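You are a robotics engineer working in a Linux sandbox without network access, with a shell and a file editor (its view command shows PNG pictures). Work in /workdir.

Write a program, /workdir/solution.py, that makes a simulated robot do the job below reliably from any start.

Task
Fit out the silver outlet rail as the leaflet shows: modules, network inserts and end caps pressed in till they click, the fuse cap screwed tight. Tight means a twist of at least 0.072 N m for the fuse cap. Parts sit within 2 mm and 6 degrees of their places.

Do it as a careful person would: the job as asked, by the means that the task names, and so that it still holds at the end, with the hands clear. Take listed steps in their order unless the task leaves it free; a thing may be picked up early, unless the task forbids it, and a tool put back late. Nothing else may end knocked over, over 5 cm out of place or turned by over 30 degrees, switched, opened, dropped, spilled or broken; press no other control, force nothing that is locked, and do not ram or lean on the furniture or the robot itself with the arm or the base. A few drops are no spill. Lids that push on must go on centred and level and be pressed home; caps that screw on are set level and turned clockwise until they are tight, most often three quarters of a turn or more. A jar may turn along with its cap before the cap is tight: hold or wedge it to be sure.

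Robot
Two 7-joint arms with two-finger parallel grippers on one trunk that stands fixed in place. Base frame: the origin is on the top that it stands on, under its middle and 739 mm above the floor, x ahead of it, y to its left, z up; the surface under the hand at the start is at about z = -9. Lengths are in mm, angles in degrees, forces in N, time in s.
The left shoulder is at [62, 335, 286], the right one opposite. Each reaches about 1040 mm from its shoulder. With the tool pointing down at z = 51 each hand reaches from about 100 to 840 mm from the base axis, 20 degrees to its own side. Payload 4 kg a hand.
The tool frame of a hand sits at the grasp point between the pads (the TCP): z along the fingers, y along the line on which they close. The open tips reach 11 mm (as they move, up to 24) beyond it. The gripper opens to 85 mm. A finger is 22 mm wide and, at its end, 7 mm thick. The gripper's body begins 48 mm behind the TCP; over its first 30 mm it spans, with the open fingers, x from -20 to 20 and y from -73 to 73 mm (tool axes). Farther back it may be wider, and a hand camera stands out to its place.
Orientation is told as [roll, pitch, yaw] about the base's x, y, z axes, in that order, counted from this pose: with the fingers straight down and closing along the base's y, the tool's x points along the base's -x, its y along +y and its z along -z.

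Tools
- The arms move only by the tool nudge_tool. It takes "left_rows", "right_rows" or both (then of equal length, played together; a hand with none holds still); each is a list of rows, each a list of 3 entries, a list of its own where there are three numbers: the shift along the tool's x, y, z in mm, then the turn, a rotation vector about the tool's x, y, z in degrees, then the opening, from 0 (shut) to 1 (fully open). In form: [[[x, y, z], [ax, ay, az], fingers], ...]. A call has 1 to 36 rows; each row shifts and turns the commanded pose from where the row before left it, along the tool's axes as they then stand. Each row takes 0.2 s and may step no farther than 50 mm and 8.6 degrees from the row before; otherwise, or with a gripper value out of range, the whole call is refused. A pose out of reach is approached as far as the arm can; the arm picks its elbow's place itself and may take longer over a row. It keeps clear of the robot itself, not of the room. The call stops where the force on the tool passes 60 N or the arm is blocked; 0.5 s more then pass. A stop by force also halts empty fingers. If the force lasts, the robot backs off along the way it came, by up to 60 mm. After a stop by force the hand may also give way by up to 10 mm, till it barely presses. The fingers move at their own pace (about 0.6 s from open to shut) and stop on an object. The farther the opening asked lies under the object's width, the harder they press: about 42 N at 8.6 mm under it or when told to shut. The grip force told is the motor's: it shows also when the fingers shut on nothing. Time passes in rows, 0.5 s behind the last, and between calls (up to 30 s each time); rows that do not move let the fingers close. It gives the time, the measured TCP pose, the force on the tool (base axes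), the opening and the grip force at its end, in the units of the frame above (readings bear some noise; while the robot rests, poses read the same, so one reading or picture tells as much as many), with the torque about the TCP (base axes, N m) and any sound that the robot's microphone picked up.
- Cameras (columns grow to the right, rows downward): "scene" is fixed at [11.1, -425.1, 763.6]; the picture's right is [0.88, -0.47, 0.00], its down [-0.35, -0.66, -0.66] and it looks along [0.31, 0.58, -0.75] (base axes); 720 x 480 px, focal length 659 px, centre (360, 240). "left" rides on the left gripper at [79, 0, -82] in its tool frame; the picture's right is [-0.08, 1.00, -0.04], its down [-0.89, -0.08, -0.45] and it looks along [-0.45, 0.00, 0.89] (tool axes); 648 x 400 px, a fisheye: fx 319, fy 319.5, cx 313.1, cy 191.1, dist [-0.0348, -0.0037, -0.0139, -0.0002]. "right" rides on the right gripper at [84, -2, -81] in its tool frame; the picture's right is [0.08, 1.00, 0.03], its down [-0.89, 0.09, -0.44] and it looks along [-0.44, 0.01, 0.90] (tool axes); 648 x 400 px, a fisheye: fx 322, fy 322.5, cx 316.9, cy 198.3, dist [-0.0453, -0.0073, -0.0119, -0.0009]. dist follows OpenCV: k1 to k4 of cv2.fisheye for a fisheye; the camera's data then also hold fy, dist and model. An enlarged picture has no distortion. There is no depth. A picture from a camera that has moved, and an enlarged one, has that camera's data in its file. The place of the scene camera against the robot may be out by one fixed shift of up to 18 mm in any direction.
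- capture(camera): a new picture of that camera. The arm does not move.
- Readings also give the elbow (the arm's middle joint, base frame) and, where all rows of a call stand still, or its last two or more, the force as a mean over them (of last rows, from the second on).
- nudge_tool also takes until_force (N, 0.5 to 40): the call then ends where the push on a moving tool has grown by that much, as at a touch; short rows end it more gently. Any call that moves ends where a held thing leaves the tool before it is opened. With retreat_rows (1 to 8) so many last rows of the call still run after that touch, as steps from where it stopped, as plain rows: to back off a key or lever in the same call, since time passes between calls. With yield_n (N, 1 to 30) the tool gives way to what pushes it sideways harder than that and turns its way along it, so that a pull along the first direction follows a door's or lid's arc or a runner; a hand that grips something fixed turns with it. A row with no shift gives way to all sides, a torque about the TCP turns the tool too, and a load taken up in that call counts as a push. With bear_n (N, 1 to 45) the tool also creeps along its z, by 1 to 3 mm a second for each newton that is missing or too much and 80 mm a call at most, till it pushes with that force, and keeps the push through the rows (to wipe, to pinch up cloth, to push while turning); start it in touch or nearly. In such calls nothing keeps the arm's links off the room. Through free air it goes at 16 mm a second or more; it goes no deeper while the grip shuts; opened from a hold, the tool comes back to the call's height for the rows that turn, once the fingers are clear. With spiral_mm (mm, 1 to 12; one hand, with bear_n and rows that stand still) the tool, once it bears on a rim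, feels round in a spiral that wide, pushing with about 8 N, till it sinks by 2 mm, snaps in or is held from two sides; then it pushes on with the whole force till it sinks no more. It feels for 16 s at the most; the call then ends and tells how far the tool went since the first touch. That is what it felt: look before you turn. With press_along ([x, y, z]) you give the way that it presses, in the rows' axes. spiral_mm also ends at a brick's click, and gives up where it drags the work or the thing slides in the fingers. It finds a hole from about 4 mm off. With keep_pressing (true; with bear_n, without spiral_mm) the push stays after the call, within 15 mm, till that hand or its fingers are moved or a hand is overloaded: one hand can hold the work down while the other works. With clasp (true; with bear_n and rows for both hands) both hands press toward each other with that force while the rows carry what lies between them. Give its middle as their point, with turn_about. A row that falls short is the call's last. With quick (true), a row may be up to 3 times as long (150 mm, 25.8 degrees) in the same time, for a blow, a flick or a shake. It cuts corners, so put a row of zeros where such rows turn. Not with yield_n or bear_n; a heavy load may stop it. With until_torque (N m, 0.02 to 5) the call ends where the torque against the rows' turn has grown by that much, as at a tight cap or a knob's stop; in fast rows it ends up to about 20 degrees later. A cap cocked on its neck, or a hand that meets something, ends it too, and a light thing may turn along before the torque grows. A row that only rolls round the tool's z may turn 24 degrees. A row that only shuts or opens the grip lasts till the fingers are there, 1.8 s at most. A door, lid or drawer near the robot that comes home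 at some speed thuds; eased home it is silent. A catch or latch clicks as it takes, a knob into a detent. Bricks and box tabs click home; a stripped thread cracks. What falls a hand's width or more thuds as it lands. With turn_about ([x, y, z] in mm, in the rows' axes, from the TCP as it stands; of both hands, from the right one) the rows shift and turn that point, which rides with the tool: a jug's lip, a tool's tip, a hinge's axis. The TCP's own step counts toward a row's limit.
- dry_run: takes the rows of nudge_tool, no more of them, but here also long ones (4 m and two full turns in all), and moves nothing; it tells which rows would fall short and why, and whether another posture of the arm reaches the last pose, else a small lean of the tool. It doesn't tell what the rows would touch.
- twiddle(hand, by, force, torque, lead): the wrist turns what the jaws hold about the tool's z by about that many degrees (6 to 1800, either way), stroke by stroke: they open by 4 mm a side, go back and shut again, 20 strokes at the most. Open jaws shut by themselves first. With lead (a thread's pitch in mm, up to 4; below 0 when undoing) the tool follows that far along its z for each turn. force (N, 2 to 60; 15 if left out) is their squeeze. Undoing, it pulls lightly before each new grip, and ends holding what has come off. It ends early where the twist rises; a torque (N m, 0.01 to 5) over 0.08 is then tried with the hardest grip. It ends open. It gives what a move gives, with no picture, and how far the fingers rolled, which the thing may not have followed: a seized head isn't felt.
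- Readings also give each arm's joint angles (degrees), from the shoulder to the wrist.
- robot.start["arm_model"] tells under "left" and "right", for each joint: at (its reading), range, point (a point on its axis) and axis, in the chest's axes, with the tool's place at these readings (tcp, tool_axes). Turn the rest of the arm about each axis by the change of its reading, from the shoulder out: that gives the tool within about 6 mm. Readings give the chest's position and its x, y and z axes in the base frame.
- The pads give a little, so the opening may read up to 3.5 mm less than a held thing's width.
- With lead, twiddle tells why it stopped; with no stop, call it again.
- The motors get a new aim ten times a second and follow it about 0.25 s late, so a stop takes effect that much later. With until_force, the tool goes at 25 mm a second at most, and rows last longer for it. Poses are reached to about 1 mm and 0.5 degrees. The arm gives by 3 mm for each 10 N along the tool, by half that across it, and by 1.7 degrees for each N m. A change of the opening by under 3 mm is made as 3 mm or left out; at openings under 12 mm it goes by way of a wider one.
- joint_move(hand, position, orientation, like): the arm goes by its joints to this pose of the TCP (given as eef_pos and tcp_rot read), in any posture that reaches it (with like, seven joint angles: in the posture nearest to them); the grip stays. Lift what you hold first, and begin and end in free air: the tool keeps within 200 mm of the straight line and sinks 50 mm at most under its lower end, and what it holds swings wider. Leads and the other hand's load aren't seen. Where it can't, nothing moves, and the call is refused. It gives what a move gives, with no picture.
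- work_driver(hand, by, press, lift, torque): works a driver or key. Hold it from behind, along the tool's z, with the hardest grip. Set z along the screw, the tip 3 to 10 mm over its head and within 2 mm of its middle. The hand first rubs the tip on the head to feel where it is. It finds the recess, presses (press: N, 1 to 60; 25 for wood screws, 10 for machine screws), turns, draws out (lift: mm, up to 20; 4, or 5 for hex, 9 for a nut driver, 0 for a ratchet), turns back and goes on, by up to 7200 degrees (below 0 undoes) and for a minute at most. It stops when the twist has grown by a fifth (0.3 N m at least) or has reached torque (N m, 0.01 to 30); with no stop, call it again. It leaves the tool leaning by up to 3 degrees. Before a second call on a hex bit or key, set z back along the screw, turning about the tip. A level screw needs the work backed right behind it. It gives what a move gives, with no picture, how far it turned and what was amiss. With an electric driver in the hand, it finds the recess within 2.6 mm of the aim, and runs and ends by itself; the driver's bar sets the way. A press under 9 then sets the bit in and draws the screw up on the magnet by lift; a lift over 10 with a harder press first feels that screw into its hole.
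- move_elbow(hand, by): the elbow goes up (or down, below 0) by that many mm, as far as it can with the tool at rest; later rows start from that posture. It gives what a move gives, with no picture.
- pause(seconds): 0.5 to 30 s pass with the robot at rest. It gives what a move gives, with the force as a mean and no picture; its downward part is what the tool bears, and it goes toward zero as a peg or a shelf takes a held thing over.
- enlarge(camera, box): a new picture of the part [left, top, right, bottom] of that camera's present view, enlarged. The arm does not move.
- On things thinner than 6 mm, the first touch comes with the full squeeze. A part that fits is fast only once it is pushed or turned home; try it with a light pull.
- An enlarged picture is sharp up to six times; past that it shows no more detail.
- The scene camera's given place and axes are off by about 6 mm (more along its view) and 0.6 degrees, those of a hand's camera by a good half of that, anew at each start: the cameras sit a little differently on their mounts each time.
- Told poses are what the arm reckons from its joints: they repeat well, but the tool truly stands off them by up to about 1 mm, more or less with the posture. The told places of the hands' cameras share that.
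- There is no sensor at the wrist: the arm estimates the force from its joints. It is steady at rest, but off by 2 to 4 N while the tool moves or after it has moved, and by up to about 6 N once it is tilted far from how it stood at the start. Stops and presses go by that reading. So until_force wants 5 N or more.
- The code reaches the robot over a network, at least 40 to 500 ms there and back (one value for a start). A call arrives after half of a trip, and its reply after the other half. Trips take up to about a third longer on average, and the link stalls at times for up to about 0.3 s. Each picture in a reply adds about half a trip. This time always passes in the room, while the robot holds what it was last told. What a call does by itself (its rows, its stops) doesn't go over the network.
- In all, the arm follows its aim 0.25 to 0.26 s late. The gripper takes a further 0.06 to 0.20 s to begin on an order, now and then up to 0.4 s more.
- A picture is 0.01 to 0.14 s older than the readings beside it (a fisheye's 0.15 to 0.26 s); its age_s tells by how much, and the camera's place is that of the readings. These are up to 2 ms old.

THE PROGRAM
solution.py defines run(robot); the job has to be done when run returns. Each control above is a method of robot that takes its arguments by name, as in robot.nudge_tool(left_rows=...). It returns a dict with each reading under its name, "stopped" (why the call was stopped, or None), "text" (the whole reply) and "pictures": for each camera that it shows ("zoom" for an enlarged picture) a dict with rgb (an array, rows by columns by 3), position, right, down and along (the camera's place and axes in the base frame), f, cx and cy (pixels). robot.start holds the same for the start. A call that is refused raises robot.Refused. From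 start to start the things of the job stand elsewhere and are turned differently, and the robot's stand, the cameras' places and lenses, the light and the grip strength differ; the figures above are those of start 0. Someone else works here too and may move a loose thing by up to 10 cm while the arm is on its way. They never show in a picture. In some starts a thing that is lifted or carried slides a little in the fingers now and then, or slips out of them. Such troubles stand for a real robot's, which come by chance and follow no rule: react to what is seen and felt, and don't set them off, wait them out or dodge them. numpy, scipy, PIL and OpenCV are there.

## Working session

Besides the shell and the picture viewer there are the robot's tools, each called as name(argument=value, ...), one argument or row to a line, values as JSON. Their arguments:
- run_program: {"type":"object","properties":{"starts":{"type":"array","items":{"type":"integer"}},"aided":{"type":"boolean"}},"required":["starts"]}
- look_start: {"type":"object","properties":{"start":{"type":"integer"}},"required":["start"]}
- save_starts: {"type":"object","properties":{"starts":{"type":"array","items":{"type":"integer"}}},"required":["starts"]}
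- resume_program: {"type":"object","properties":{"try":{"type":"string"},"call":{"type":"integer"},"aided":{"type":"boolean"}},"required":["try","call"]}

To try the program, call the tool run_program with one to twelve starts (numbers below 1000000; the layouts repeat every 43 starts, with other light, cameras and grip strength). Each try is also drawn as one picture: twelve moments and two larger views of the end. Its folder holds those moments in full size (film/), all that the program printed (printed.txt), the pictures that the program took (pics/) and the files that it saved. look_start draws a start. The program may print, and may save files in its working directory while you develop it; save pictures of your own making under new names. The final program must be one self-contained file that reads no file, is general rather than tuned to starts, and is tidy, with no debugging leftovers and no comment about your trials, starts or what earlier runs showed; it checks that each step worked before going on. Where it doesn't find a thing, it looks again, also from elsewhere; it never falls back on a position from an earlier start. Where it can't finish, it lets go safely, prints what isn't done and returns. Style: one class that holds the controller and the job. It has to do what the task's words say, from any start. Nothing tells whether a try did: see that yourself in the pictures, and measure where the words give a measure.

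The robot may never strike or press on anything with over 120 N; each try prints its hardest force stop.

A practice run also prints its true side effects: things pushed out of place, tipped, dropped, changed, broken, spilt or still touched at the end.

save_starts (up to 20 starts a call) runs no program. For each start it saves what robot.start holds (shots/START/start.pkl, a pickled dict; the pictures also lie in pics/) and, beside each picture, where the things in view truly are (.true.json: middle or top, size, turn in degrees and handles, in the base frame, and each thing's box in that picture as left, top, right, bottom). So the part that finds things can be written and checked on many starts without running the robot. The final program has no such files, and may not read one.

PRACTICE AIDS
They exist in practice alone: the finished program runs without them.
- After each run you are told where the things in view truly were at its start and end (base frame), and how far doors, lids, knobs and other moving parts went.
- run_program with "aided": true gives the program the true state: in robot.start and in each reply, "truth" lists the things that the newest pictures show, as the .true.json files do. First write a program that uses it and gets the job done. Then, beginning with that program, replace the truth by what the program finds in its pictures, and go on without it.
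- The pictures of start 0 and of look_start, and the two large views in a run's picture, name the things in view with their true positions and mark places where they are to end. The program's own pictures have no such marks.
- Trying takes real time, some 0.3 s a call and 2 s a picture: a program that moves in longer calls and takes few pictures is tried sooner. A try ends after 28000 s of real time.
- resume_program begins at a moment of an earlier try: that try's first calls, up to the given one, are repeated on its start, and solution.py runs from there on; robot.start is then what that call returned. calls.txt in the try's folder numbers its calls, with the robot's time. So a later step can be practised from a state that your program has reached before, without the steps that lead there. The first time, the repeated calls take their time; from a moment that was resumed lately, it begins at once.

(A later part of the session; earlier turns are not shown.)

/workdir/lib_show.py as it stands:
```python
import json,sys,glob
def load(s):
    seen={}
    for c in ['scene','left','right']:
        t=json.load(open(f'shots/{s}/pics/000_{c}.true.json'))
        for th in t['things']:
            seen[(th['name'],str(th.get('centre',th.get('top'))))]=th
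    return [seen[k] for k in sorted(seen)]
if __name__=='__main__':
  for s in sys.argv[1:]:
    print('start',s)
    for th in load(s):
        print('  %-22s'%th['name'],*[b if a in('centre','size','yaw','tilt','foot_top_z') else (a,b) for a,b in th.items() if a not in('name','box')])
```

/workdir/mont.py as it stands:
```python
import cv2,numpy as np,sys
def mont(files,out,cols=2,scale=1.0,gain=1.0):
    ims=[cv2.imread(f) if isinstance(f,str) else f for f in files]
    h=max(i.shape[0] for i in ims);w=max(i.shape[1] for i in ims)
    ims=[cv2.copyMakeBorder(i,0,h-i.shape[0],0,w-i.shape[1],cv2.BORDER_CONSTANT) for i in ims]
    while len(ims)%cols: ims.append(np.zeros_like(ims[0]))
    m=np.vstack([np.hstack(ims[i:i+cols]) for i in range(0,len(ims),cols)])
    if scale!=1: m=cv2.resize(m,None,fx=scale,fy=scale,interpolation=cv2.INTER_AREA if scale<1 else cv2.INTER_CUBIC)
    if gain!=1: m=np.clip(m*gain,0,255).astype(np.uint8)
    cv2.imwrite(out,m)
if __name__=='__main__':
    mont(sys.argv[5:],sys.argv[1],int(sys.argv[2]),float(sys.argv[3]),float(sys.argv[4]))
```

```bash
cd /workdir && cat src/p_handling.py src/q_job.py trace.py t_short.py
```

```text
    # ----- Handling -----

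    def pick(self, part, plan):
        """Takes a part up, after a last look at it from just above."""
        hand = plan.hand
        self.park(OTHER[hand])
        self.asked[hand] = plan.opening
        self.travel(hand, descent(part.pose @ plan.grip))
        sighting = self.resight(part, [self.photo(hand, apply(part.pose, part.shape.middle), 60)])
        if sighting.credible:
            part.pose, turned = sighting.pose, apart(part.pose, sighting.pose)[1]
            if turned > 25:
                raise Setback('it lies another way round')
        elif not any(apart(part.pose, pose)[0] < 4 for pose in self.doubted):
            part.known = False
            self.doubted.append(part.pose)
            raise Setback('it is not where it was')
        above, tool = descent(part.pose @ plan.grip)
        self.move(hand, [above])
        part.known = False
        if self.feel(hand, tool) > 2.5:
            raise Setback('something is in the way of the fingers')
        self.set_fingers(hand, plan.hold.width - 12 if plan.hold.width > 25 else 0)
        if not -5 < self.opening(hand) - plan.hold.width < 3:
            raise Setback('the fingers did not close on it')
        self.load[hand] = placed(part.shape.boxes, inverse(plan.grip))
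        self.move(hand, [shifted(tool, way_up(tool) * 10), above], 15)

    def check_grip(self, part, plan, view):
        """Brings a plan up to date with how its part sits in the hand."""
        before, plan.grip = plan.grip, self.grip_seen(plan.hand, part, plan.grip, view)
        self.load[plan.hand] = placed(part.shape.boxes, inverse(plan.grip))
        if apart(before, plan.grip)[1] > 10 and lean_cost((plan.end @ plan.grip)[:3, :3]) == np.inf:
            raise Setback('it sits in the fingers the wrong way')

    def let_go(self, hand, width):
        """Opens the fingers just enough and draws them up and clear."""
        self.load[hand] = []
        self.relax(hand)
        self.set_fingers(hand, width + LETTING_GO)
        self.withdraw(hand)

    def set_down(self, part, plan):
        """Stands a held part on the board or the bench."""
        hand = plan.hand
        self.travel(hand, descent(plan.end @ plan.grip))
        view = self.photo(hand, apply(self.tool(hand) @ inverse(plan.grip), part.shape.middle), 45)
        self.check_grip(part, plan, view)
        self.move(hand, descent(plan.end @ plan.grip)[:1])
        if self.feel(hand, shifted(plan.end @ plan.grip, -2 * Z)) > 6:
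            self.shunned.append(box([-25] * 3, [25] * 3, plan.end))
            raise Setback('the place to set it down is taken')
        self.let_go(hand, plan.hold.width)
        part.pose, part.known, part.certain = plan.end, True, True

    def put_away(self, part, plan):
        """Sets a held part down wherever it can be, when what was planned for it fell through."""
        hand, things = plan.hand, self.things(part) + self.room
        part.pose = self.tool(hand) @ inverse(plan.grip)
        rests = (rest for rests in self.free_rests(part, part.pose[:3, 3]) for rest in rests
                 if lean_cost((rest @ plan.grip)[:3, :3]) < np.inf
                 and room_for(rest @ plan.grip, np.zeros((1, 3)), [plan.hold.width + LETTING_GO], things)[0] > 0
                 and len(self.postures(hand, descent(rest @ plan.grip), gripper_boxes(plan.opening))))
        for plan.end in itertools.islice(rests, 0, 40, 8):
            if self.load[hand]:
                with contextlib.suppress(Setback):
                    self.withdraw(hand)
                    self.set_down(part, plan)

    def line_up(self, part, plan):
        """Sees how a part sits in the hand over its seat. Gives the tool's pose that has it home."""
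        hand, seated = plan.hand, inverse(self.rail) @ plan.end
        for _ in range(3):
            self.travel(hand, [shifted(plan.end @ plan.grip, Z * lift) for lift in (40, plan.seat.stand)])
            before, held = plan.end @ plan.grip, self.tool(hand) @ inverse(plan.grip)
            view = self.photo(hand, (apply(held, part.shape.middle) + apply(plan.end, Z * plan.seat.entry)) / 2, 62)
            self.check_grip(part, plan, view)
            self.refit_rail([view], placed([(middle, half + 2) for middle, half in self.load[hand]], self.tool(hand)))
            plan.end = self.rail @ seated
            if max(apart(before, plan.end @ plan.grip)) < 5:
                break
        return plan.end @ plan.grip

    def set_in(self, part, plan):
        """Sets a held part into its seat, and presses it home if the hold allows."""
        hand, seat = plan.hand, plan.seat
        for _ in range(3):
            home = self.line_up(part, plan)
            lifts = np.arange(0, seat.entry, 0.5)
            gaps = room_for(home, np.outer(lifts, Z), [plan.hold.width - 2], self.things(part) + self.room)
            lowest_lift = lifts[gaps > 0.4].min(initial=seat.entry)
            if lowest_lift > seat.stand + 1:
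                raise Setback('it has shifted too far in the fingers')
            self.move(hand, [shifted(home, Z * (self.tool(hand) - home)[2, 3])])
            mouth = shifted(home, Z * (seat.entry + 3))
            if self.sink(hand, mouth[2, 3], 5) < 2:
                self.settle(hand, mouth, inverse(plan.grip)[:3, 3])
                self.sink(hand, home[2, 3] + lowest_lift)
            if abs((self.tool(hand) - home)[2, 3] - seat.entry) < 3:
                self.bear(hand, 8, spiral_mm=3)
            if (self.tool(hand) - home)[2, 3] < seat.entry - 4:
                seat.done = plan.presses and lowest_lift == 0 and not part.shape.round and self.click(hand)
                part.seat = seat
                return self.let_go(hand, plan.hold.width)
            self.withdraw(hand)
        raise Setback('it does not go in')

    def click(self, hand):
        """Presses down harder and harder until a click is heard."""
        for force in (18, 32, 45):
            self.bear(hand, force)
            if self.heard_click():
                return True
        self.play(hand, [(-1.2 * self.tool(hand)[2, :3], np.zeros(3))] * 2)
        return self.heard_click()

    def carry(self, part, plan):
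        """Takes a part where the plan says. Whatever happens, the hand ends empty and clear."""
        hand = plan.hand
        try:
            self.pick(part, plan)
            if plan.seat:
                self.set_in(part, plan)
            else:
                self.set_down(part, plan)
        except Setback:
            self.failures.append((hand, id(plan.hold)))
            if self.load[hand]:
                self.put_away(part, plan)
            if not part.known and not part.seat:
                part.pose = self.tool(hand) @ inverse(plan.grip)
            if self.asked[hand] < plan.hold.width:
                self.let_go(hand, max(plan.hold.width, self.opening(hand)))
            self.withdraw(hand)
            raise

    def come_over(self, part, tools, opening, roll=0):
        """Brings a hand over the first of some tool poses that it can reach and roll on from. Gives both."""
        things = self.things(part) + self.room
        for tool in tools:
            way = descent(tool, 30) + [tool @ yawed(roll)]
            for hand in self.hands() if room_for(tool, np.zeros((1, 3)), [opening], things)[0] > 1.5 else ():
                if len(self.postures(hand, way, gripper_boxes(opening))) > 1:
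                    with contextlib.suppress(Setback):
                        self.park(OTHER[hand])
                        self.set_fingers(hand, opening)
                        self.travel(hand, way)
                        return hand, tool
        raise Setback('no hand gets to its seat')

    def press_home(self, part):
        """Presses a part that stands in its seat with the fingertips, either side of its face."""
        top = self.pose_of(part) @ frame(Z * (MODULE_HEIGHT * self.scale if part.kind in PITCHES
                                               else 2 * part.shape.middle[2]))
        opening = 0 if part.kind == 'insert' else 33 * self.scale
        tools = [top @ frame(X * aside, tool_axes(yaw, tilt))
                 @ frame([np.sign(tilt) * PAD_WIDTH / 2, 0, -tip_reach(opening)])
                 for tilt in (0, 10, -10, 20, -20, 30, -30, 40) for yaw in range(0, 360, 180 if opening else 90)
                 for aside in (0, -3, 3)]
        here = self.tool(self.hands()[0])
        hand, tool = self.come_over(part, sorted(tools, key=lambda tool: 20 * angle_between(tool[:3, 2], -Z)
                                                 + round(apart(tool, here)[1])), opening)
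        self.settle(hand, tool, Z * tip_reach(opening))
        self.sink(hand, tool[2, 3] - 3, 4)
        if (self.tool(hand) - tool)[2, 3] < part.seat.entry - 2.5:
            part.seat.done = self.heard_click() or self.click(hand) or abs(self.tool(hand) - tool)[2, 3] < 1.5
        self.relax(hand)
        self.withdraw(hand)

    def screw_tight(self, part):
        """Turns the fuse cap clockwise, a quarter of a turn at a time, until the twist rises."""
        width = 2 * part.shape.boxes[1][1][0]
        knob = apply(self.pose_of(part), Z * (11.7 * self.scale + 5.5 + tip_reach(width)))
        yaw = heading(-self.tool(self.hands()[0])[:3, 0])
        tools = [frame(knob, tool_axes(yaw + around)) for around in (0, 60, -60, 120, -120, 180)]
        hand, tool = self.come_over(part, tools, width + 10, 105)
        for _ in range(20 if self.feel(hand, tool) < 2 else 0):
            self.settle(hand, tool, Z * tip_reach(width))
            self.command('twiddle', hand=hand, by=90, force=25, torque=0.1, lead=1.5)
            if 'twist' in self.state['text']:
                part.seat.done = True
                break
            self.move(hand, [tool])
        self.withdraw(hand)
    # ----- The job -----

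    def advance(self, seat):
        """Takes the next step toward having a seat's part home."""
        part = next((part for part in self.parts if part.seat is seat), None)
        if part and part.shape.round:
            return self.screw_tight(part)
        if part:
            return self.press_home(part)
        place = self.rail @ frame(seat.place)
        part = min((part for part in self.parts if part.kind == seat.kind and not part.seat),
                   key=lambda part: (not part.known, apart(part.pose, place)[0]))
        if not part.known:
            self.look_for(part)
        if not part.certain:
            self.examine(part)
        if part.known:
            self.carry(*self.next_carry(part, seat))

    def fit_out(self):
        self.survey()
        for seat in self.seats:
            for _ in range(6):
                if not seat.done:
                    try:
                        self.advance(seat)
                    except Setback as setback:
                        print(f'{seat.kind}: {setback}')
        for hand in MIRROR:
            self.park(hand)


def run(robot):
    RailFitter(robot).fit_out()
import pickle,time,sys
np.set_printoptions(precision=2,suppress=True,linewidth=200)
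LOG=open('log.txt','w',buffering=1)
import builtins,traceback
def log(*a): builtins.print(*a,file=LOG)
_command=RailFitter.command
CALLS=[0]
def command(self,control,**a):
    h=a.get('hand') or ('left' if 'left_rows' in a else 'right' if 'right_rows' in a else getattr(self,'_h','left')); self._h=h
    f=sys._getframe(1); names=[]
    while f and len(names)<6:
        if f.f_code.co_name not in('play','steer','stay','<lambda>'): names.append(f.f_code.co_name)
        f=f.f_back
    CALLS[0]+=1
    opts={k:(len(v) if k.endswith('rows') else v) for k,v in a.items() if k not in('hand','position','orientation','like','press_along')}
    try: r=_command(self,control,**a)
    except Setback as e:
        log('#%d REFUSED'%CALLS[0],control,h,e,np.round(a.get('like',0)),self.joints(h).round()); raise
    l=self.state
    extra=[x.split("; the commanded")[0].replace("the force on the tool changed by as much as was asked","touch")[:200] for x in l['text'].split('\n') if not x.startswith(('time','left_','right_','chest','left joints','right joints','stops so far','hardest'))]
    log('#%d %.0fs'%(CALLS[0],l['time']),'<'.join(names[:2]),control[:5],h[0],*['%s=%s'%(k.replace('left_','').replace('right_',''),v) for k,v in opts.items()],l[h+'_eef_pos'],l[h+'_tcp_rot'],'F',l[h+'_contact_force'],'op',l[h+'_opening'],
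        *(['q',self.joints(h).round().astype(int),'dq %.0f'%abs(self.joints(h)-a['like']).max()] if 'like' in a else []),*(['T',l[h+'_torque']] if control=='twiddle' or 'until_torque' in a else []),extra or '')
    return r
RailFitter.command=command
def true_board(T):
    bd=[t for t in T if 'board' in t['name']][0]; s=bd['size'][0]/540
    return frame([*bd['centre'][:2],bd['foot_top_z'][0]+6*s],turn(Z*bd['yaw'])),s
def kind_of(name):
    if 'end cap' in name: return 'end cap'
    if 'insert' in name: return 'insert'
    if name=='fuse cap': return name
    if 'module' in name: return name.split()[0]
class Spy:
    def __init__(s,r): s.r=r; s.start=r.start; s.Refused=r.Refused; s.n=0; s.truth=[]
    def __getattr__(s,k):
        def call(**a):
            o=getattr(s.r,k)(**a); s.n+=1
            if k=='enlarge': s.truth=o.get('truth') or []
            return o
        return call
def tr(self,kind,c):
    T=[t for t in self.robot.truth if kind_of(t['name'])==kind or t['name']==kind]
    if not T: return ''
    t=min(T,key=lambda t:np.linalg.norm(t['centre']-c)); return 'err %s tilt %s yaw %s'%((c-t['centre']).round(1),t['tilt'],t['yaw'])
def wrap(name,after=None,before=None):
    f=getattr(RailFitter,name)
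    def g(self,*a,**k):
        try: b=before(self,*a) if before else None
        except Exception as e: b=None; log('HOOK',name,repr(e))
        o=f(self,*a,**k)
        try:
            if after: after(self,o,b,*a)
        except Exception as e: log('HOOK',name,repr(e))
        return o
    g.__code__=g.__code__.replace(co_name='play'); setattr(RailFitter,name,g)
_judge=judge; LAST=[]
def judge(*a,**k):
    o=_judge(*a,**k); LAST.append(o); del LAST[:-20]; return o
def js(n=4): return ' '.join('%.2f/%.2f/%d'%(j.edges,j.colours,j.weight) for j in LAST[:n])
clear=lambda *a:LAST.clear()
wrap('resight',lambda s,o,b,p,v:log('  @%d resight'%s.robot.n,p.kind,js(),'moved %.1f %.1f'%differing(p.shape,p.pose,o.pose),'tilt %.0f'%angle_between(Z,o.pose[:3,2]),tr(s,p.kind,apply(o.pose,p.shape.middle))),clear)
wrap('grip_seen',lambda s,o,b,h,p,g,v:log('  @%d grip'%s.robot.n,p.kind,js(2),len(LAST),'best %.2f'%max(j.edges for j in LAST),'d',(apply(inverse(o),p.shape.middle)-apply(inverse(g),p.shape.middle)).round(1),turn_of(o[:3,:3].T@g[:3,:3]).round(1),tr(s,p.kind,apply(s.tool(h)@inverse(o),p.shape.middle))),clear)
wrap('refit_rail',lambda s,o,b,*a:log('  @%d rail'%s.robot.n,js(2),'d',within(b,s.rail[:3,3]).round(1),'yaw %.2f'%heading(s.rail[:3,0]),tr(s,'outlet rail',apply(s.rail,Z*17*s.scale))),lambda s,*a:(clear(),s.rail.copy())[1])
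wrap('next_carry',lambda s,o,b,*a:log('  plan %.0fs'%(time.process_time()-b),o[0].kind,o[1].hand,'seat' if o[1].seat else 'detour','press' if o[1].presses else '','w %.0f cost %.1f'%(o[1].hold.width,o[1].cost),'lean %.0f>%.0f'%tuple(angle_between((p@o[1].grip)[:3,2],-Z) for p in (o[0].pose,o[1].end)),'tilt %.0f>%.0f'%tuple(angle_between(p[:3,2],Z) for p in (o[0].pose,o[1].end))),lambda *a:time.process_time())
wrap('line_up',lambda s,o,b,p,pl:log('  home',o[:3,3].round(1),'mouth %.1f'%(o[2,3]+pl.seat.entry)))
wrap('come_over',lambda s,o,b,*a:log('  home',o[1][:3,3].round(1)))
wrap('spot',lambda s,o,b,*a:log('  @%d spot %.0fs'%(s.robot.n,time.process_time()-b[1]),*['%s %s t%.0f%s;'%(p.kind,apply(p.pose,p.shape.middle).round().astype(int),angle_between(Z,p.pose[:3,2]),'' if p.certain else '?') if p.known else p.kind+' NONE;' for p in b[0]]),lambda s,*a:([p for p in s.parts if not(p.known or p.seat)],time.process_time()))
def snap(s,seat):
    log('== @%d'%s.robot.n,seat.kind)
    d={k:v for k,v in vars(s).items() if k not in('robot','attainable','state','parts','failures')}
    d['parts']=[Record(**{k:v for k,v in vars(p).items() if k not in('holds','shape')}) for p in s.parts]; d.pop('bare_rail')
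    d['state']={k:v for k,v in s.state.items() if k not in('pictures','truth')}
    pickle.dump(cvt(d),open('s%04d.pkl'%s.robot.n,'wb'))
def cvt(d): return d
wrap('advance',None,snap)
VIEWS=[]
def keep(s,v,b,*a):
    VIEWS.append((s.robot.n,v.camera,v.told,v.pose,v.grey,v.blind,s.tool(v.camera),s.opening(v.camera),s.robot.truth)); pickle.dump(VIEWS,open('views.pkl','wb'))
wrap('photo',keep)
_print=print
def print(*a): log('!!',*a)
def run(robot):
    try: RailFitter(Spy(robot)).fit_out()
    except BaseException as e: log('CRASH',traceback.format_exc(limit=-4)); builtins.print('CRASH',repr(e)[:100])
def short(s,o,b):
    s.seats=[x for x in s.seats if x.kind in('grey','teal','fuse cap','insert','end cap')]
wrap('survey',short)
def limit(s,seat):
    if s.state['time']>1100: raise SystemExit
wrap('advance',None,limit)
```

```bash
cd /workdir && cat src/n_looking.py
```

```text
    # ----- What is where -----

    def pose_of(self, part):
        return self.rail @ frame(part.seat.place) if part.seat else part.pose

    def things(self, but=None):
        """The boxes of the board, the rail and every part whose place is known."""
        boxes = placed(enlarged(board_boxes(), self.scale), self.board) + placed(self.bare_rail.boxes, self.rail)
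        for part in self.parts:
            if part is not but and (part.seat or part.known):
                boxes += placed(part.shape.boxes, self.pose_of(part))
        return boxes

    def ground(self, points):
        """The height of the board or the bench under some points, with the step between them eased."""
        inner = placed(enlarged([box([-255, -115, -500], [255, 115, 500])], self.scale), self.board)
        return self.board[2, 3] - BOARD_THICKNESS * self.scale * np.clip(distance_to(inner, points) / 30, 0, 1)

    def furnish(self, leaflet, half_width):
        """Sets out what the arms have to keep clear of."""
        self.room = fixtures(shifted(self.board, -BOARD_THICKNESS * self.scale * Z))
        self.room.append(box([-half_width, -10, -120], [half_width, 305, 3], leaflet))
        self.attainable = {hand: elbow_range(hand, self.joints(hand), self.room) for hand in MIRROR}

    # ----- Looking -----

    def view_of(self, picture, camera):
        blind = [piece for hand in MIRROR for piece in self.arm(hand)[:7 if hand == camera else None]]
        view = make_view(picture, camera, blind)
        view.pose = view.told @ self.mounts[camera]
        return view

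    def photo(self, hand, target, radius):
        """An enlarged picture of what lies within a radius of a point."""
        whole = make_view(self.robot.start['pictures'][hand])
        whole.pose = self.tool(hand) @ self.brackets[hand] @ self.mounts[hand]
        rim = np.column_stack([disc(2 * radius), np.zeros(24)]) @ align(Z, whole.pose[:3, 3] - target).T
        pixels, size = project(whole, target + rim), np.array(whole.rgb.shape[1::-1])
        side = int(np.clip(np.ptp(pixels, axis=0).mean(), 70, 310))
        corner = np.clip(pixels.mean(0) - side / 2, 0, size - side).astype(int)
        reply = self.robot.enlarge(camera=hand, box=[*corner.tolist(), *(corner + side).tolist()])
        view = self.view_of(reply['pictures']['zoom'], hand)
        points = apply(self.board, np.mgrid[-255:256:15, -30:121:15, 0:1].reshape(3, -1).T * self.scale)
        points = points[in_sight(view, points)]
        if len(points) > 150:
            samples = sample(smoothed(view, 2), project(view, points)[None])
            self.greys[hand] = (np.exp(np.median(samples, (0, 1))) - 40) * BOARD_TINT
        view.grey = self.greys.get(hand, view.grey)
        return view

    def viewpoint(self, hand, target, distance, yaw, tilt):
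        """The tool pose that has a point in the free part of the camera's view."""
        axes = tool_axes(yaw, tilt)
        pose = frame(target - axes @ (self.brackets[hand][:3, 3] + distance * unit(Z - X / 3.5)), axes)
        return self.raised(pose, self.carried(hand))

    def look_from(self, hand, target, distance, yaw, tilt, radius, latitude=180):
        """A picture of a point, taken as nearly as the arm allows with that yaw and tilt."""
        changes = itertools.product(range(-latitude, latitude + 1, 20), (0, -15, 15, -30, 30), (1, 0.85, 1.2))
        changes = sorted((change for change in changes if abs(change[1]) < latitude / 2),
                         key=lambda change: abs(change[0]) + 3 * abs(change[1]) + 200 * abs(change[2] - 1))
        self.go_to_any(hand, (self.viewpoint(hand, target, distance * farther, yaw + around, tilt + lean)
                              for around, lean, farther in changes), alone=True)
        return self.photo(hand, target, radius)

    def look_at(self, target, distance, angles, radius, latitude=180):
        """A picture of a point by either hand, from one of some yaws and tilts: a list of one, or of none."""
        for hand, (yaw, tilt) in itertools.product(self.hands(), angles):
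            with contextlib.suppress(Setback):
                return [self.look_from(hand, target, distance, yaw, tilt, radius, latitude)]
        return []

    def tour(self, hand):
        """Pictures of the board and the rail from several sides."""
        side, facing, views = -MIRROR[hand][1], heading(self.board[:3, 1]), []
        stations = [([side * 175, 20, 0], 340, 60, -5), ([side * 110, -75, 30], 170, 75, 40),
                    ([side * 10, 60, 0], 340, 120, 0), ([side * 20, -75, 30], 190, 175, -20),
                    ([side * 175, 70, 0], 340, 190, 0), ([side * 90, -75, 30], 170, 265, 0)]
        for aim, distance, yaw, tilt in stations:
            with contextlib.suppress(Setback):
                views.append(self.look_from(hand, apply(self.board, aim), distance, facing + side * yaw, tilt,
                                            distance / 2))
        return views

    def first_sight(self):
        """Finds the board roughly, before anything moves. Gives the views that it took."""
        pictures = self.robot.start['pictures']
        for _ in range(3):
            views = [self.view_of(picture, camera) for camera, picture in pictures.items()]
            guesses = [guess for view in views for guess in board_guesses(view)]
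            score, self.board, self.scale, _ = find_board(views, guesses)
            if score > 0.42:
                return views
            for hand in MIRROR:
                self.move(hand, [shifted(self.tool(hand), [-20, 50, 0] * MIRROR[hand])])
            pictures = {camera: self.robot.capture(camera=camera)['pictures'][camera] for camera in pictures}
        raise Setback('the board is not to be seen')

    def survey(self):
        """Measures the board, the rail and the cameras' mounts, reads the leaflet and finds the parts."""
        first = self.first_sight()
        self.furnish(self.board @ frame([0, 145, 0], turn(X * 60)), 320)
        self.ceiling = self.board[2, 3] + 70
        views = self.tour('right') + self.tour('left')
        guesses = [(self.board @ frame(X * shift), self.scale) for shift in range(-45, 46, 15)]
        _, self.board, scale, mounts = find_board(first + views, guesses)
        for view in views:
            view.pose = view.told @ mounts[view.camera]
        ways_round = [self.board @ frame(RAIL_ON_BOARD * scale) @ yawed(yaw) for yaw in (0, 180)]
        rail = max(ways_round, key=lambda pose: edge_match(scaled(rail_shape(), scale), pose, views, 2)[0])
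        self.rail, self.scale, finer = calibrate(rail_shape(), rail, scale, views, [4, 3, 2, 1.5, 1, 1, 0.7, 0.7], 6)
        self.mounts, self.bare_rail = {**mounts, **finer}, scaled(rail_shape(), self.scale)
        if judge(self.bare_rail, self.rail, views).edges < 0.4:
            raise Setback('the rail is not to be seen')
        self.board[2, 3] = self.rail[2, 3]
        self.ceiling = self.rail[2, 3] + 60 * self.scale + 8
        self.seats = seats_for(self.read_leaflet(views), self.scale)
        for seat in self.seats:
            shape = scaled(part_shape(seat.kind), self.scale)
            self.parts.append(Record(kind=seat.kind, shape=shape, holds=holds_of(seat.kind, shape), pose=self.board,
                                     known=False, certain=False, seat=None))
        self.spot(views, apply(self.board, [[x, y, 0] for x in (-350, 320) for y in (-130, 190)]), 60)

    def read_leaflet(self, views):
        """Finds the leaflet and tells the order of modules that it shows."""
        facing = heading(self.board[:3, 1])
        _, leaflet = find_leaflet(self.overviews(views), self.board, self.things()[2:])
        for aside, radius in ((0, 110), (40, 170), (-40, 170), (180, 170)):
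            fresh = self.look_at(apply(leaflet, PLAN_ON_LEAFLET), 300, [(facing + aside, -15)], radius)
            views += fresh
            score, leaflet = find_leaflet(self.overviews(views), self.board, self.things()[2:])
            clarity, order = read_order(fresh[0], leaflet) if fresh else (0, None)
            if score > 0.4 and clarity > 0.55:
                self.furnish(leaflet, 222)
                return order
        raise Setback('the leaflet cannot be read')

    def overviews(self, views):
        return [view for view in views if view.pose[2, 3] > self.board[2, 3] + 235] or views

    def spot(self, views, corners, margin, poses_of=lying_poses):
        """Finds, around some points, those parts whose places are not known. Dark ones come last."""
        for dark in (False, True):
            sought = [part for part in self.parts if not (part.seat or part.known) and (part.kind in DARK) == dark]
            if not sought or not views:
                continue
            area = make_area(self.overviews(views), corners, margin, 2, self.things()[2:] * (poses_of is lying_poses))
            area.grid[..., 2] = self.ground(area.grid)
            for part in sought:
                found = sightings(part.shape, poses_of(part.shape), views, area, self.things() + self.room[-1:])
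                if found:
                    gaps = [differing(part.shape, other.pose, found[0].pose) for other in found]
                    rivals = [other.weight for other, (way, angle) in zip(found, gaps) if way < 20 and angle > 30]
                    part.pose, part.known = found[0].pose, True
                    part.certain = found[0].weight - max(rivals, default=0) > 60

    def look_for(self, part):
        """Looks for a part around where it was last, then all over the bench."""
        part.known = False
        aims = [[x, y, 0] for y in (60, -170) for x in (0, -220, 200, -400)]
        last = apply(part.pose, part.shape.middle) * [1, 1, 0] + self.board[2, 3] * Z
        for aim in [last] + sorted(apply(self.board, aims), key=lambda aim: np.linalg.norm(aim - last)):
            views = []
            for around, tilt in ((0, 25), (40, -8)):
                yaw = heading(-self.tool(self.hands()[0])[:3, 0]) + around
                views += self.look_at(aim, 300, [(yaw, tilt)], 160)
            self.drop_stale(views)
            for poses_of, margin in ((lying_poses, 210), (tumbled_poses, 170)):
                self.spot(views, [aim], margin, poses_of)
                if part.known:
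                    return
        raise Setback('it is nowhere to be seen')

    def drop_stale(self, views):
        """Forgets the places of loose parts that fresh views do not show there."""
        for part in self.parts:
            if part.known and not part.seat:
                others, points = self.things(part), apply(part.pose, part.shape.spots)
                showing = [view for view in views if in_sight(view, points, others).mean() > 0.7]
                part.known = not showing or self.resight(part, showing).credible

    def resight(self, part, views):
        """A loose part as fresh views show it, if it is about where it was."""
        fits = [fit_pose(part.shape, pose, views, [5, 3, 2, 1.5, 1], [2, 2, 0.4, 1.5, 1.5, 4], screens=self.things(part))
                for pose in look_alikes(part.shape, part.pose)]
        return max(fits, key=lambda fit: fit.weight + 8 * (fit is fits[0]))

    def examine(self, part):
        """Looks at a part from both of its ends, to tell which way it lies."""
        middle, views = apply(part.pose, part.shape.middle), []
        yaw = heading(part.pose[:3, 2 if abs(part.pose[2, 2]) < 0.7 else 0])
        for toward in (yaw, yaw + 180):
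            angles = sorted([(toward, -27), (toward + 180, 52)],
                            key=lambda pair: apart(frame(axes=tool_axes(*pair)), self.tool(self.hands()[0]))[1])
            views += self.look_at(middle, 210, angles, 55, 40)
        sighting = self.resight(part, views)
        part.certain = True
        if sighting.credible:
            part.pose = sighting.pose

    def refit_rail(self, views, screens=()):
        """Follows the rail, which lies loose, by what is fitted in it and what shows of it."""
        shape = joined(self.bare_rail, [(part.shape, part.seat.place) for part in self.parts
                                        if part.seat and part.seat.done])
        holders = placed(enlarged(board_boxes()[2:], self.scale), self.board)
        loose = [piece for part in self.parts if part.known and not part.seat
                 for piece in placed(part.shape.boxes, part.pose)]
        screens, fits = [*screens, *holders, *loose], []
        for reaches, spread in (([2, 1.5, 1, 0.7], 1), ([9, 7, 5, 3, 2, 1.5, 1, 0.7], 5)):
            fits.append(fit_pose(shape, self.rail, views, reaches, [spread, spread, 0.01, 0.01, 0.01, spread / 3],
                                 screens=screens))
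        best = max(fits, key=lambda fit: fit.edges)
        if best.edges > 0.3:
            self.board, self.rail = best.pose @ inverse(self.rail) @ self.board, best.pose
        return best.edges > 0.3

    def grip_seen(self, hand, part, grip, view):
        """The tool's pose in the frame of the part that it holds, which may have slid or turned in the fingers."""
        def fitted(pose):
            return fit_pose(part.shape, pose, [view], [4, 3, 2, 1.5, 1, 0.7, 0.7], [2, 0.7, 2, 0.7, 5, 0.7], tool[:3, :3])

        tool = self.tool(hand)
        fits = [fitted(pose) for pose in look_alikes(part.shape, tool @ inverse(grip))[:2]]
        if max(fit.edges for fit in fits) < 0.6:
            pads = apply(tool, Z * (tip_reach(self.opening(hand)) - 5))
            fits += [fitted(moved(tool @ inverse(grip), np.append(-Z * slide, tool[:3, 1] * swing), pads))
                     for swing in (0, -10, 10, -22, 22, -35, 35) for slide in (0, 5)]
        best = max(fits, key=lambda fit: fit.weight + 10 * (fit is fits[0]))
        return inverse(best.pose) @ tool if best.edges > 0.3 else grip
```

```bash
cd /workdir && ls runs/027_start0 | head -40; cat runs/027_start0/printed.txt | head; sed -n '/^#70 /,/^#125 /p' runs/027_start0/log.txt | cut -c1-260
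```

```text
calls.txt
film
film.png
log.txt
pics
printed.txt
s0039.pkl
s0072.pkl
s0087.pkl
s0105.pkl
s0114.pkl
s0181.pkl
s0206.pkl
s0227.pkl
s0234.pkl
s0257.pkl
s0271.pkl
s0283.pkl
s0301.pkl
s0336.pkl
s0365.pkl
solution.py
views.pkl
#70 233s move<withdraw nudge l rows=2 [227.6, -76.9, 81.0] [0.1, 0.0, 3.6] F [-1.3, -0.8, -1.8] op 47.6 
== @87 fuse cap
  plan 0s fuse cap left seat press w 22 cost 2.6 lean 1>0 tilt 1>0
#71 239s move<travel nudge l rows=24 [441.5, -71.9, 82.3] [-0.8, 0.6, 179.4] F [-1.3, 0.7, -0.5] op 36.8 
#72 240s move<travel nudge l rows=1 [440.2, -68.8, 83.6] [-1.3, 0.9, 179.8] F [-0.6, 0.1, -0.7] op 36.8 
  @90 resight fuse cap 0.60/0.68/26 0.18/0.46/-48 moved 1.3 0.4 tilt 1 err [-0.5  0.7 -2. ] tilt 0 yaw 81.0
#73 242s move<pick nudge l rows=1 [440.7, -68.6, 67.8] [-0.7, 1.0, 179.7] F [-0.7, 0.8, 0.4] op 36.8 
#74 244s feel<pick nudge l rows=9 until_force=9 [439.9, -67.1, 27.8] [-0.8, 1.0, 179.7] F [0.4, 0.2, 1.1] op 36.8 
#75 246s set_fingers<pick nudge l rows=1 [440.3, -67.2, 28.3] [-0.7, 1.0, 179.2] F [0.4, -0.1, 1.6] op 21.6 
#76 247s move<pick nudge l rows=3 [440.2, -67.9, 68.2] [-0.9, 0.6, 179.7] F [0.2, 0.4, -1.0] op 21.6 
#77 249s move<withdraw nudge l rows=3 [439.9, -68.4, 100.5] [-0.8, 0.7, 179.7] F [-0.4, 0.6, -2.8] op 21.6 
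#78 251s assume<swing joint l [366.6, -4.7, 111.0] [2.5, 0.5, 160.5] F [0.2, -0.3, -0.8] op 21.6 q [ 15  43 -50 102  38  52 -61] dq 3 
#79 253s assume<swing joint l [214.5, 141.5, 106.8] [0.3, -0.1, 138.4] F [0.2, 0.0, 0.7] op 21.6 q [ -4  38 -78 137  54  48 -71] dq 3 
#80 254s move<travel nudge l rows=2 [214.4, 140.6, 106.9] [-0.3, 0.1, 138.3] F [-0.5, 0.5, 0.5] op 21.6 ['the left forearm leant on something, up to 34 N']
  @99 grip fuse cap 0.59/0.96/47 0.23/0.42/-44 16 best 0.59 d [-0.8 -0.1  1. ] [-0.   0.2 -0. ] err [-1.   2.3 -2.9] tilt 1 yaw 40.0
  @99 rail 0.87/0.74/446 0.87/0.74/446 d [-0.3  0.1 -0. ] yaw -86.47 err [0.6 1.8 0.5] tilt 0 yaw -87.0
  home [215.2 140.9  67.9] mouth 78.9
#81 257s move<set_in nudge l rows=1 [215.9, 141.4, 106.8] [0.0, -0.4, 138.7] F [-0.5, 0.8, 0.0] op 21.1 ['the left forearm leant on something, up to 43 N']
#82 258s feel<sink nudge l rows=5 until_force=9 [215.6, 141.6, 81.9] [0.0, -0.2, 138.5] F [-0.8, 0.3, 0.9] op 21.1 
#83 260s settle<set_in nudge l rows=2 [215.3, 140.5, 81.7] [-0.1, -0.2, 138.5] F [-0.8, 0.6, 0.8] op 21.1 
#84 262s feel<sink nudge l rows=7 until_force=9 [214.8, 141.1, 71.5] [-0.2, -0.1, 138.5] F [-1.2, 0.1, 1.3] op 21.1 ['stopped in row 7 (left hand): touch']
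#85 264s set_fingers<let_go nudge l rows=1 [215.7, 140.7, 71.4] [-0.1, -0.1, 138.5] F [-1.2, 0.3, 0.7] op 28.0 
#86 265s move<withdraw nudge l rows=1 [215.2, 140.9, 85.1] [-0.2, 0.0, 138.5] F [-1.0, -0.1, -0.5] op 28.0 
== @105 fuse cap
#87 267s set_fingers<come_over nudge l rows=1 [215.2, 140.9, 84.8] [-0.1, -0.1, 138.5] F [-0.8, 0.0, -0.3] op 32.1 
#88 268s assume<swing joint l [215.2, 141.7, 98.5] [-0.2, 0.0, 138.5] F [-1.6, 0.7, -0.9] op 32.1 q [ -2  39 -76 138  56  47 -74] dq 3 
#89 269s move<travel nudge l rows=2 [214.0, 141.9, 98.1] [0.4, 0.1, 138.5] F [-1.1, 0.5, -0.1] op 32.1 
  home [214.6 141.6  68.3]
#90 271s feel<screw_tight nudge l rows=6 until_force=9 [214.1, 141.6, 68.2] [-0.1, -0.2, 138.5] F [-1.5, 1.1, 0.4] op 32.1 
#91 272s settle<screw_tight nudge l rows=2 [215.0, 141.3, 68.4] [-0.2, -0.1, 138.5] F [-1.5, 1.2, -0.1] op 32.1 
#92 274s settle<screw_tight nudge l rows=2 [215.0, 141.3, 68.4] [-0.2, -0.1, 138.5] F [-1.5, 1.3, -0.1] op 32.1 
#93 275s settle<screw_tight nudge l rows=2 [214.3, 141.8, 68.3] [-0.2, -0.1, 138.5] F [-1.1, 0.8, -0.5] op 32.1 
#94 283s screw_tight<advance twidd l by=90 force=25 torque=0.1 lead=1.5 [214.8, 141.4, 68.1] [0.0, -0.1, 48.5] F [-0.8, -0.1, -2.0] op 32.1 T [-0.01, -0.14, -0.05] ['fingers rolled: 90.0', 'strokes: 2']
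#95 285s move<screw_tight nudge l rows=12 [212.7, 141.1, 64.8] [1.0, -0.1, 88.4] F [-0.4, 0.5, 1.7] op 32.1 ['the left forearm leant on something, up to 96 N', 'stopped in row 7 (left hand): the arm was blocked (forearm on something outside)']
!! fuse cap: the left hand did not arrive: stopped in row 7 (left hand): the arm was blocked (forearm on something outside); the commanded pose is now the measured one
== @114 fuse cap
#96 286s set_fingers<come_over nudge l rows=1 [212.5, 141.4, 64.3] [1.1, -0.1, 86.5] F [-0.1, -0.8, 0.1] op 32.1 ['the left forearm leant on something, up to 39 N']
#97 287s move<withdraw nudge l rows=2 [211.1, 141.9, 68.4] [1.3, 0.0, 86.3] F [-0.4, -0.7, -0.8] op 32.1 ['the left forearm leant on something, up to 27 N', 'stopped in row 2 (left hand): the arm was blocked (forearm on something outside)']
#98 288s move<withdraw nudge l rows=2 [210.0, 142.7, 70.1] [1.6, -0.1, 86.0] F [0.4, -1.3, -1.4] op 32.1 ['the left forearm leant on something, up to 40 N', 'stopped in row 2 (left hand): the arm was blocked (forearm on something outside)']
#99 290s move<withdraw nudge l rows=2 [209.0, 142.8, 71.5] [1.8, -0.3, 85.9] F [2.7, -0.4, -2.3] op 32.3 ['the left forearm leant on something, up to 36 N', 'stopped in row 2 (left hand): the arm was blocked (forearm on something outside)']
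#100 291s move<withdraw nudge l rows=1 [206.5, 142.5, 74.0] [2.2, -0.4, 85.4] F [1.4, -0.3, -2.4] op 32.3 ['the left forearm leant on something, up to 52 N', 'stopped in row 1 (left hand): the arm was blocked (forearm on something outside)']
#101 292s move<withdraw nudge l rows=1 [204.9, 142.5, 75.1] [2.5, -0.5, 85.3] F [1.9, -0.4, -1.6] op 32.3 ['the left forearm leant on something, up to 39 N', 'stopped in row 1 (left hand): the arm was blocked (forearm on something outside)']
#102 293s set_fingers<come_over nudge l rows=1 [204.7, 142.5, 75.2] [2.5, -0.5, 85.3] F [2.1, -0.5, -1.4] op 32.3 ['the left forearm leant on something, up to 6 N']
#103 294s move<withdraw nudge l rows=1 [201.8, 142.1, 78.6] [3.0, -0.5, 84.8] F [1.7, -0.3, -1.8] op 32.3 ['the left forearm leant on something, up to 49 N', 'stopped in row 1 (left hand): the arm was blocked (forearm on something outside)']
#104 295s move<withdraw nudge l rows=1 [200.8, 142.2, 80.4] [3.3, -0.7, 84.5] F [2.3, -0.8, -2.1] op 32.3 ['the left forearm leant on something, up to 43 N', 'stopped in row 1 (left hand): the arm was blocked (forearm on something outside)']
#105 297s move<withdraw nudge l rows=1 [199.3, 142.2, 82.2] [3.6, -0.7, 84.2] F [2.5, 0.1, -2.8] op 32.3 ['the left forearm leant on something, up to 53 N', 'stopped in row 1 (left hand): the arm was blocked (forearm on something outside)']
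#106 300s assume<swing joint l [310.6, 237.5, 119.2] [2.0, 0.3, 75.4] F [-1.3, -0.4, -0.1] op 32.1 q [-34  40 -78 131  49  54  28] dq 2 
#107 303s assume<swing joint l [342.9, 397.6, 167.4] [0.9, 0.3, 67.5] F [-0.1, -0.8, -0.2] op 32.1 q [-71  44 -91 124  48  68  68] dq 1 
#108 306s assume<swing joint l [259.4, 556.4, 225.8] [-0.2, 0.2, 60.2] F [0.4, -0.8, -0.8] op 32.1 q [-108   48 -104  116   47   83  109] dq 0 
#109 307s move<travel nudge l rows=2 [259.4, 556.2, 226.9] [0.0, -0.3, 59.6] F [-0.3, -1.2, -1.1] op 32.1 
#110 309s set_fingers<come_over nudge r rows=1 [325.4, -465.2, 233.3] [-0.3, 0.1, -90.4] F [-0.2, -1.1, -2.5] op 32.1 
#111 312s assume<swing joint r [562.2, -266.3, 273.6] [30.4, 15.3, -97.3] F [-0.1, -1.8, 1.6] op 32.1 q [ 25  10  27 113 -31  28 102] dq 1 
#112 314s assume<swing joint r [629.2, -53.6, 343.4] [36.9, 47.6, -112.7] F [-1.8, -1.3, 2.0] op 32.1 q [ 34  16   8 109 -58  -4  82] dq 2 
#113 316s assume<swing joint r [589.2, 102.1, 360.6] [20.3, 62.8, -136.3] F [-1.5, -1.1, 3.5] op 32.1 q [ 56  23   7 101 -79 -25  72] dq 1 
#114 319s assume<swing joint r [458.7, 209.3, 331.3] [-9.7, 63.1, -174.0] F [-1.4, -1.1, 2.5] op 32.1 q [  78   31    6   93 -100  -46   62] dq 2 
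#115 321s assume<swing joint r [365.6, 175.9, 154.4] [-13.4, 31.3, 165.0] F [-0.6, -1.0, 2.6] op 32.1 q [  61   40  -22   92 -119  -53   52] dq 1 
#116 323s assume<swing joint r [214.0, 141.3, 98.0] [-0.1, 0.1, 148.6] F [0.9, -0.8, -0.1] op 32.1 q [  44   49  -50   92 -138  -59   42] dq 1 
#117 325s move<travel nudge r rows=2 [214.5, 141.3, 98.8] [0.0, 0.1, 148.1] F [0.6, -1.2, -0.3] op 32.1 
  home [214.6 141.6  68.3]
#118 327s feel<screw_tight nudge r rows=7 until_force=9 [214.7, 141.3, 67.5] [0.1, 0.1, 148.5] F [-0.5, -1.1, 0.2] op 32.1 
#119 335s screw_tight<advance twidd r by=90 force=25 torque=0.1 lead=1.5 [214.9, 140.3, 68.0] [0.1, 0.3, 58.7] F [-0.4, -0.6, 0.1] op 32.1 T [0.14, 0.03, 0.05] ['fingers rolled: 90.0', 'strokes: 2']
#120 338s move<screw_tight nudge r rows=12 [215.5, 141.7, 68.2] [-0.3, -0.2, 148.3] F [-0.8, -2.3, -0.5] op 32.1 
#121 339s settle<screw_tight nudge r rows=2 [214.0, 141.6, 67.8] [-0.2, -0.2, 148.3] F [-0.2, -1.5, -1.4] op 32.1 
#122 340s settle<screw_tight nudge r rows=2 [214.8, 140.8, 67.6] [-0.2, -0.2, 148.3] F [-0.8, -1.3, -1.1] op 32.1 
#123 342s settle<screw_tight nudge r rows=2 [214.3, 142.4, 67.4] [-0.2, -0.2, 148.3] F [-0.6, -1.7, -1.0] op 32.1 
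#124 343s settle<screw_tight nudge r rows=2 [214.9, 140.9, 68.8] [-0.2, -0.2, 148.3] F [-0.8, -1.0, -1.6] op 32.1 
#125 344s settle<screw_tight nudge r rows=2 [214.8, 140.9, 68.6] [-0.2, -0.2, 148.3] F [-0.8, -1.2, -1.7] op 32.1 
```

```bash
cd /workdir && cat dev.py build.py pic.py | head -90; grep -h "leant\|blocked" runs/0*/log.txt | grep -o "the [a-z]* [a-z ]* leant on [a-z]*" | sort | uniq -c; grep -l "leant" runs/0*/log.txt runs/0*/printed.txt
```

```text
import os
os.environ['OMP_NUM_THREADS']=os.environ['OPENBLAS_NUM_THREADS']='1'
import glob,pickle,time,sys
_t='\n\n'.join(open(_f).read() for _f in sorted(glob.glob('/workdir/src/*.py'))); open('/workdir/v/all.py','w').write(_t); exec(compile(_t,'/workdir/v/all.py','exec')); cv2.setNumThreads(1)
from mont import mont
import lib_show
def start(n): return pickle.load(open(f'/workdir/shots/{n}/start.pkl','rb'))
def true_board(T):
    bd=[t for t in T if 'board' in t['name']][0]; s=bd['size'][0]/540
    return frame([*bd['centre'][:2],bd['foot_top_z'][0]+6*s],turn(Z*bd['yaw'])),s
np.set_printoptions(precision=2,suppress=True,linewidth=170)
def draw(sh,pose,v,im=None,col=(0,255,0),r=20):
    im=v.rgb[...,::-1].copy() if im is None else im
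    P=apply(pose,sh.points); ok=facing_edges(sh,within(pose,v.pose[:3,3]))&in_sight(v,P)
    for u in project(v,P[ok]): cv2.circle(im,(int(u[0]*16),int(u[1]*16)),r,col,-1,cv2.LINE_AA,4)
    return im
def ray_of(v,uv):
    from scipy.optimize import least_squares
    f=lambda a: v.pose[:3,:3]@np.r_[a,1]
    return unit(f(least_squares(lambda a:project(v,v.pose[:3,3]+100*f(a))-uv,[.01,.01]).x))
def hit(v,uv,B,axis,val):
    e=within(B,v.pose[:3,3]); d=ray_of(v,uv)@B[:3,:3]; return e+d*(val-e[axis])/d[axis]
"""build.py [dev file ...]: concatenates src/*.py and dev add-ons into solution.py"""
import glob,sys
parts=[open(f).read().strip('\n') for f in sorted(glob.glob('src/*.py'))]
text=''
for p in parts: text+=(('\n\n' if p.startswith('    ') else '\n\n\n') if text else '')+p
text+='\n'
for f in sys.argv[1:]: text+='\n\n'+open(f).read()
open('solution.py','w').write(text); compile(text,'solution.py','exec'); print(text.count('\n'),'lines')
"""pic.py rundir out cols scale call..: montage of the pictures taken at these call numbers"""
import sys,glob,os
from mont import mont
def files(d):
    calls=[int(l.split()[0]) for l in open(d+'/calls.txt') if 'enlarge' in l]
    fs=sorted(glob.glob(d+'/pics/*_zoom.png'),key=lambda f:int(os.path.basename(f).split('_')[0]))
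    return dict(zip(calls,fs))
if __name__=='__main__':
    m=files(sys.argv[1]); mont([m[int(c)] for c in sys.argv[5:]],sys.argv[2],int(sys.argv[3]),float(sys.argv[4]),1.6)
     18 the left forearm leant on something
     38 the left upper arm leant on something
runs/012_start0/log.txt
runs/020_start85/log.txt
runs/023_start58/log.txt
runs/024_start0/log.txt
runs/027_start0/log.txt
runs/005_start2/printed.txt
runs/007_start2/printed.txt
runs/008_start11/printed.txt
runs/009_start15/printed.txt
runs/009_start2/printed.txt
runs/011_start0/printed.txt
```

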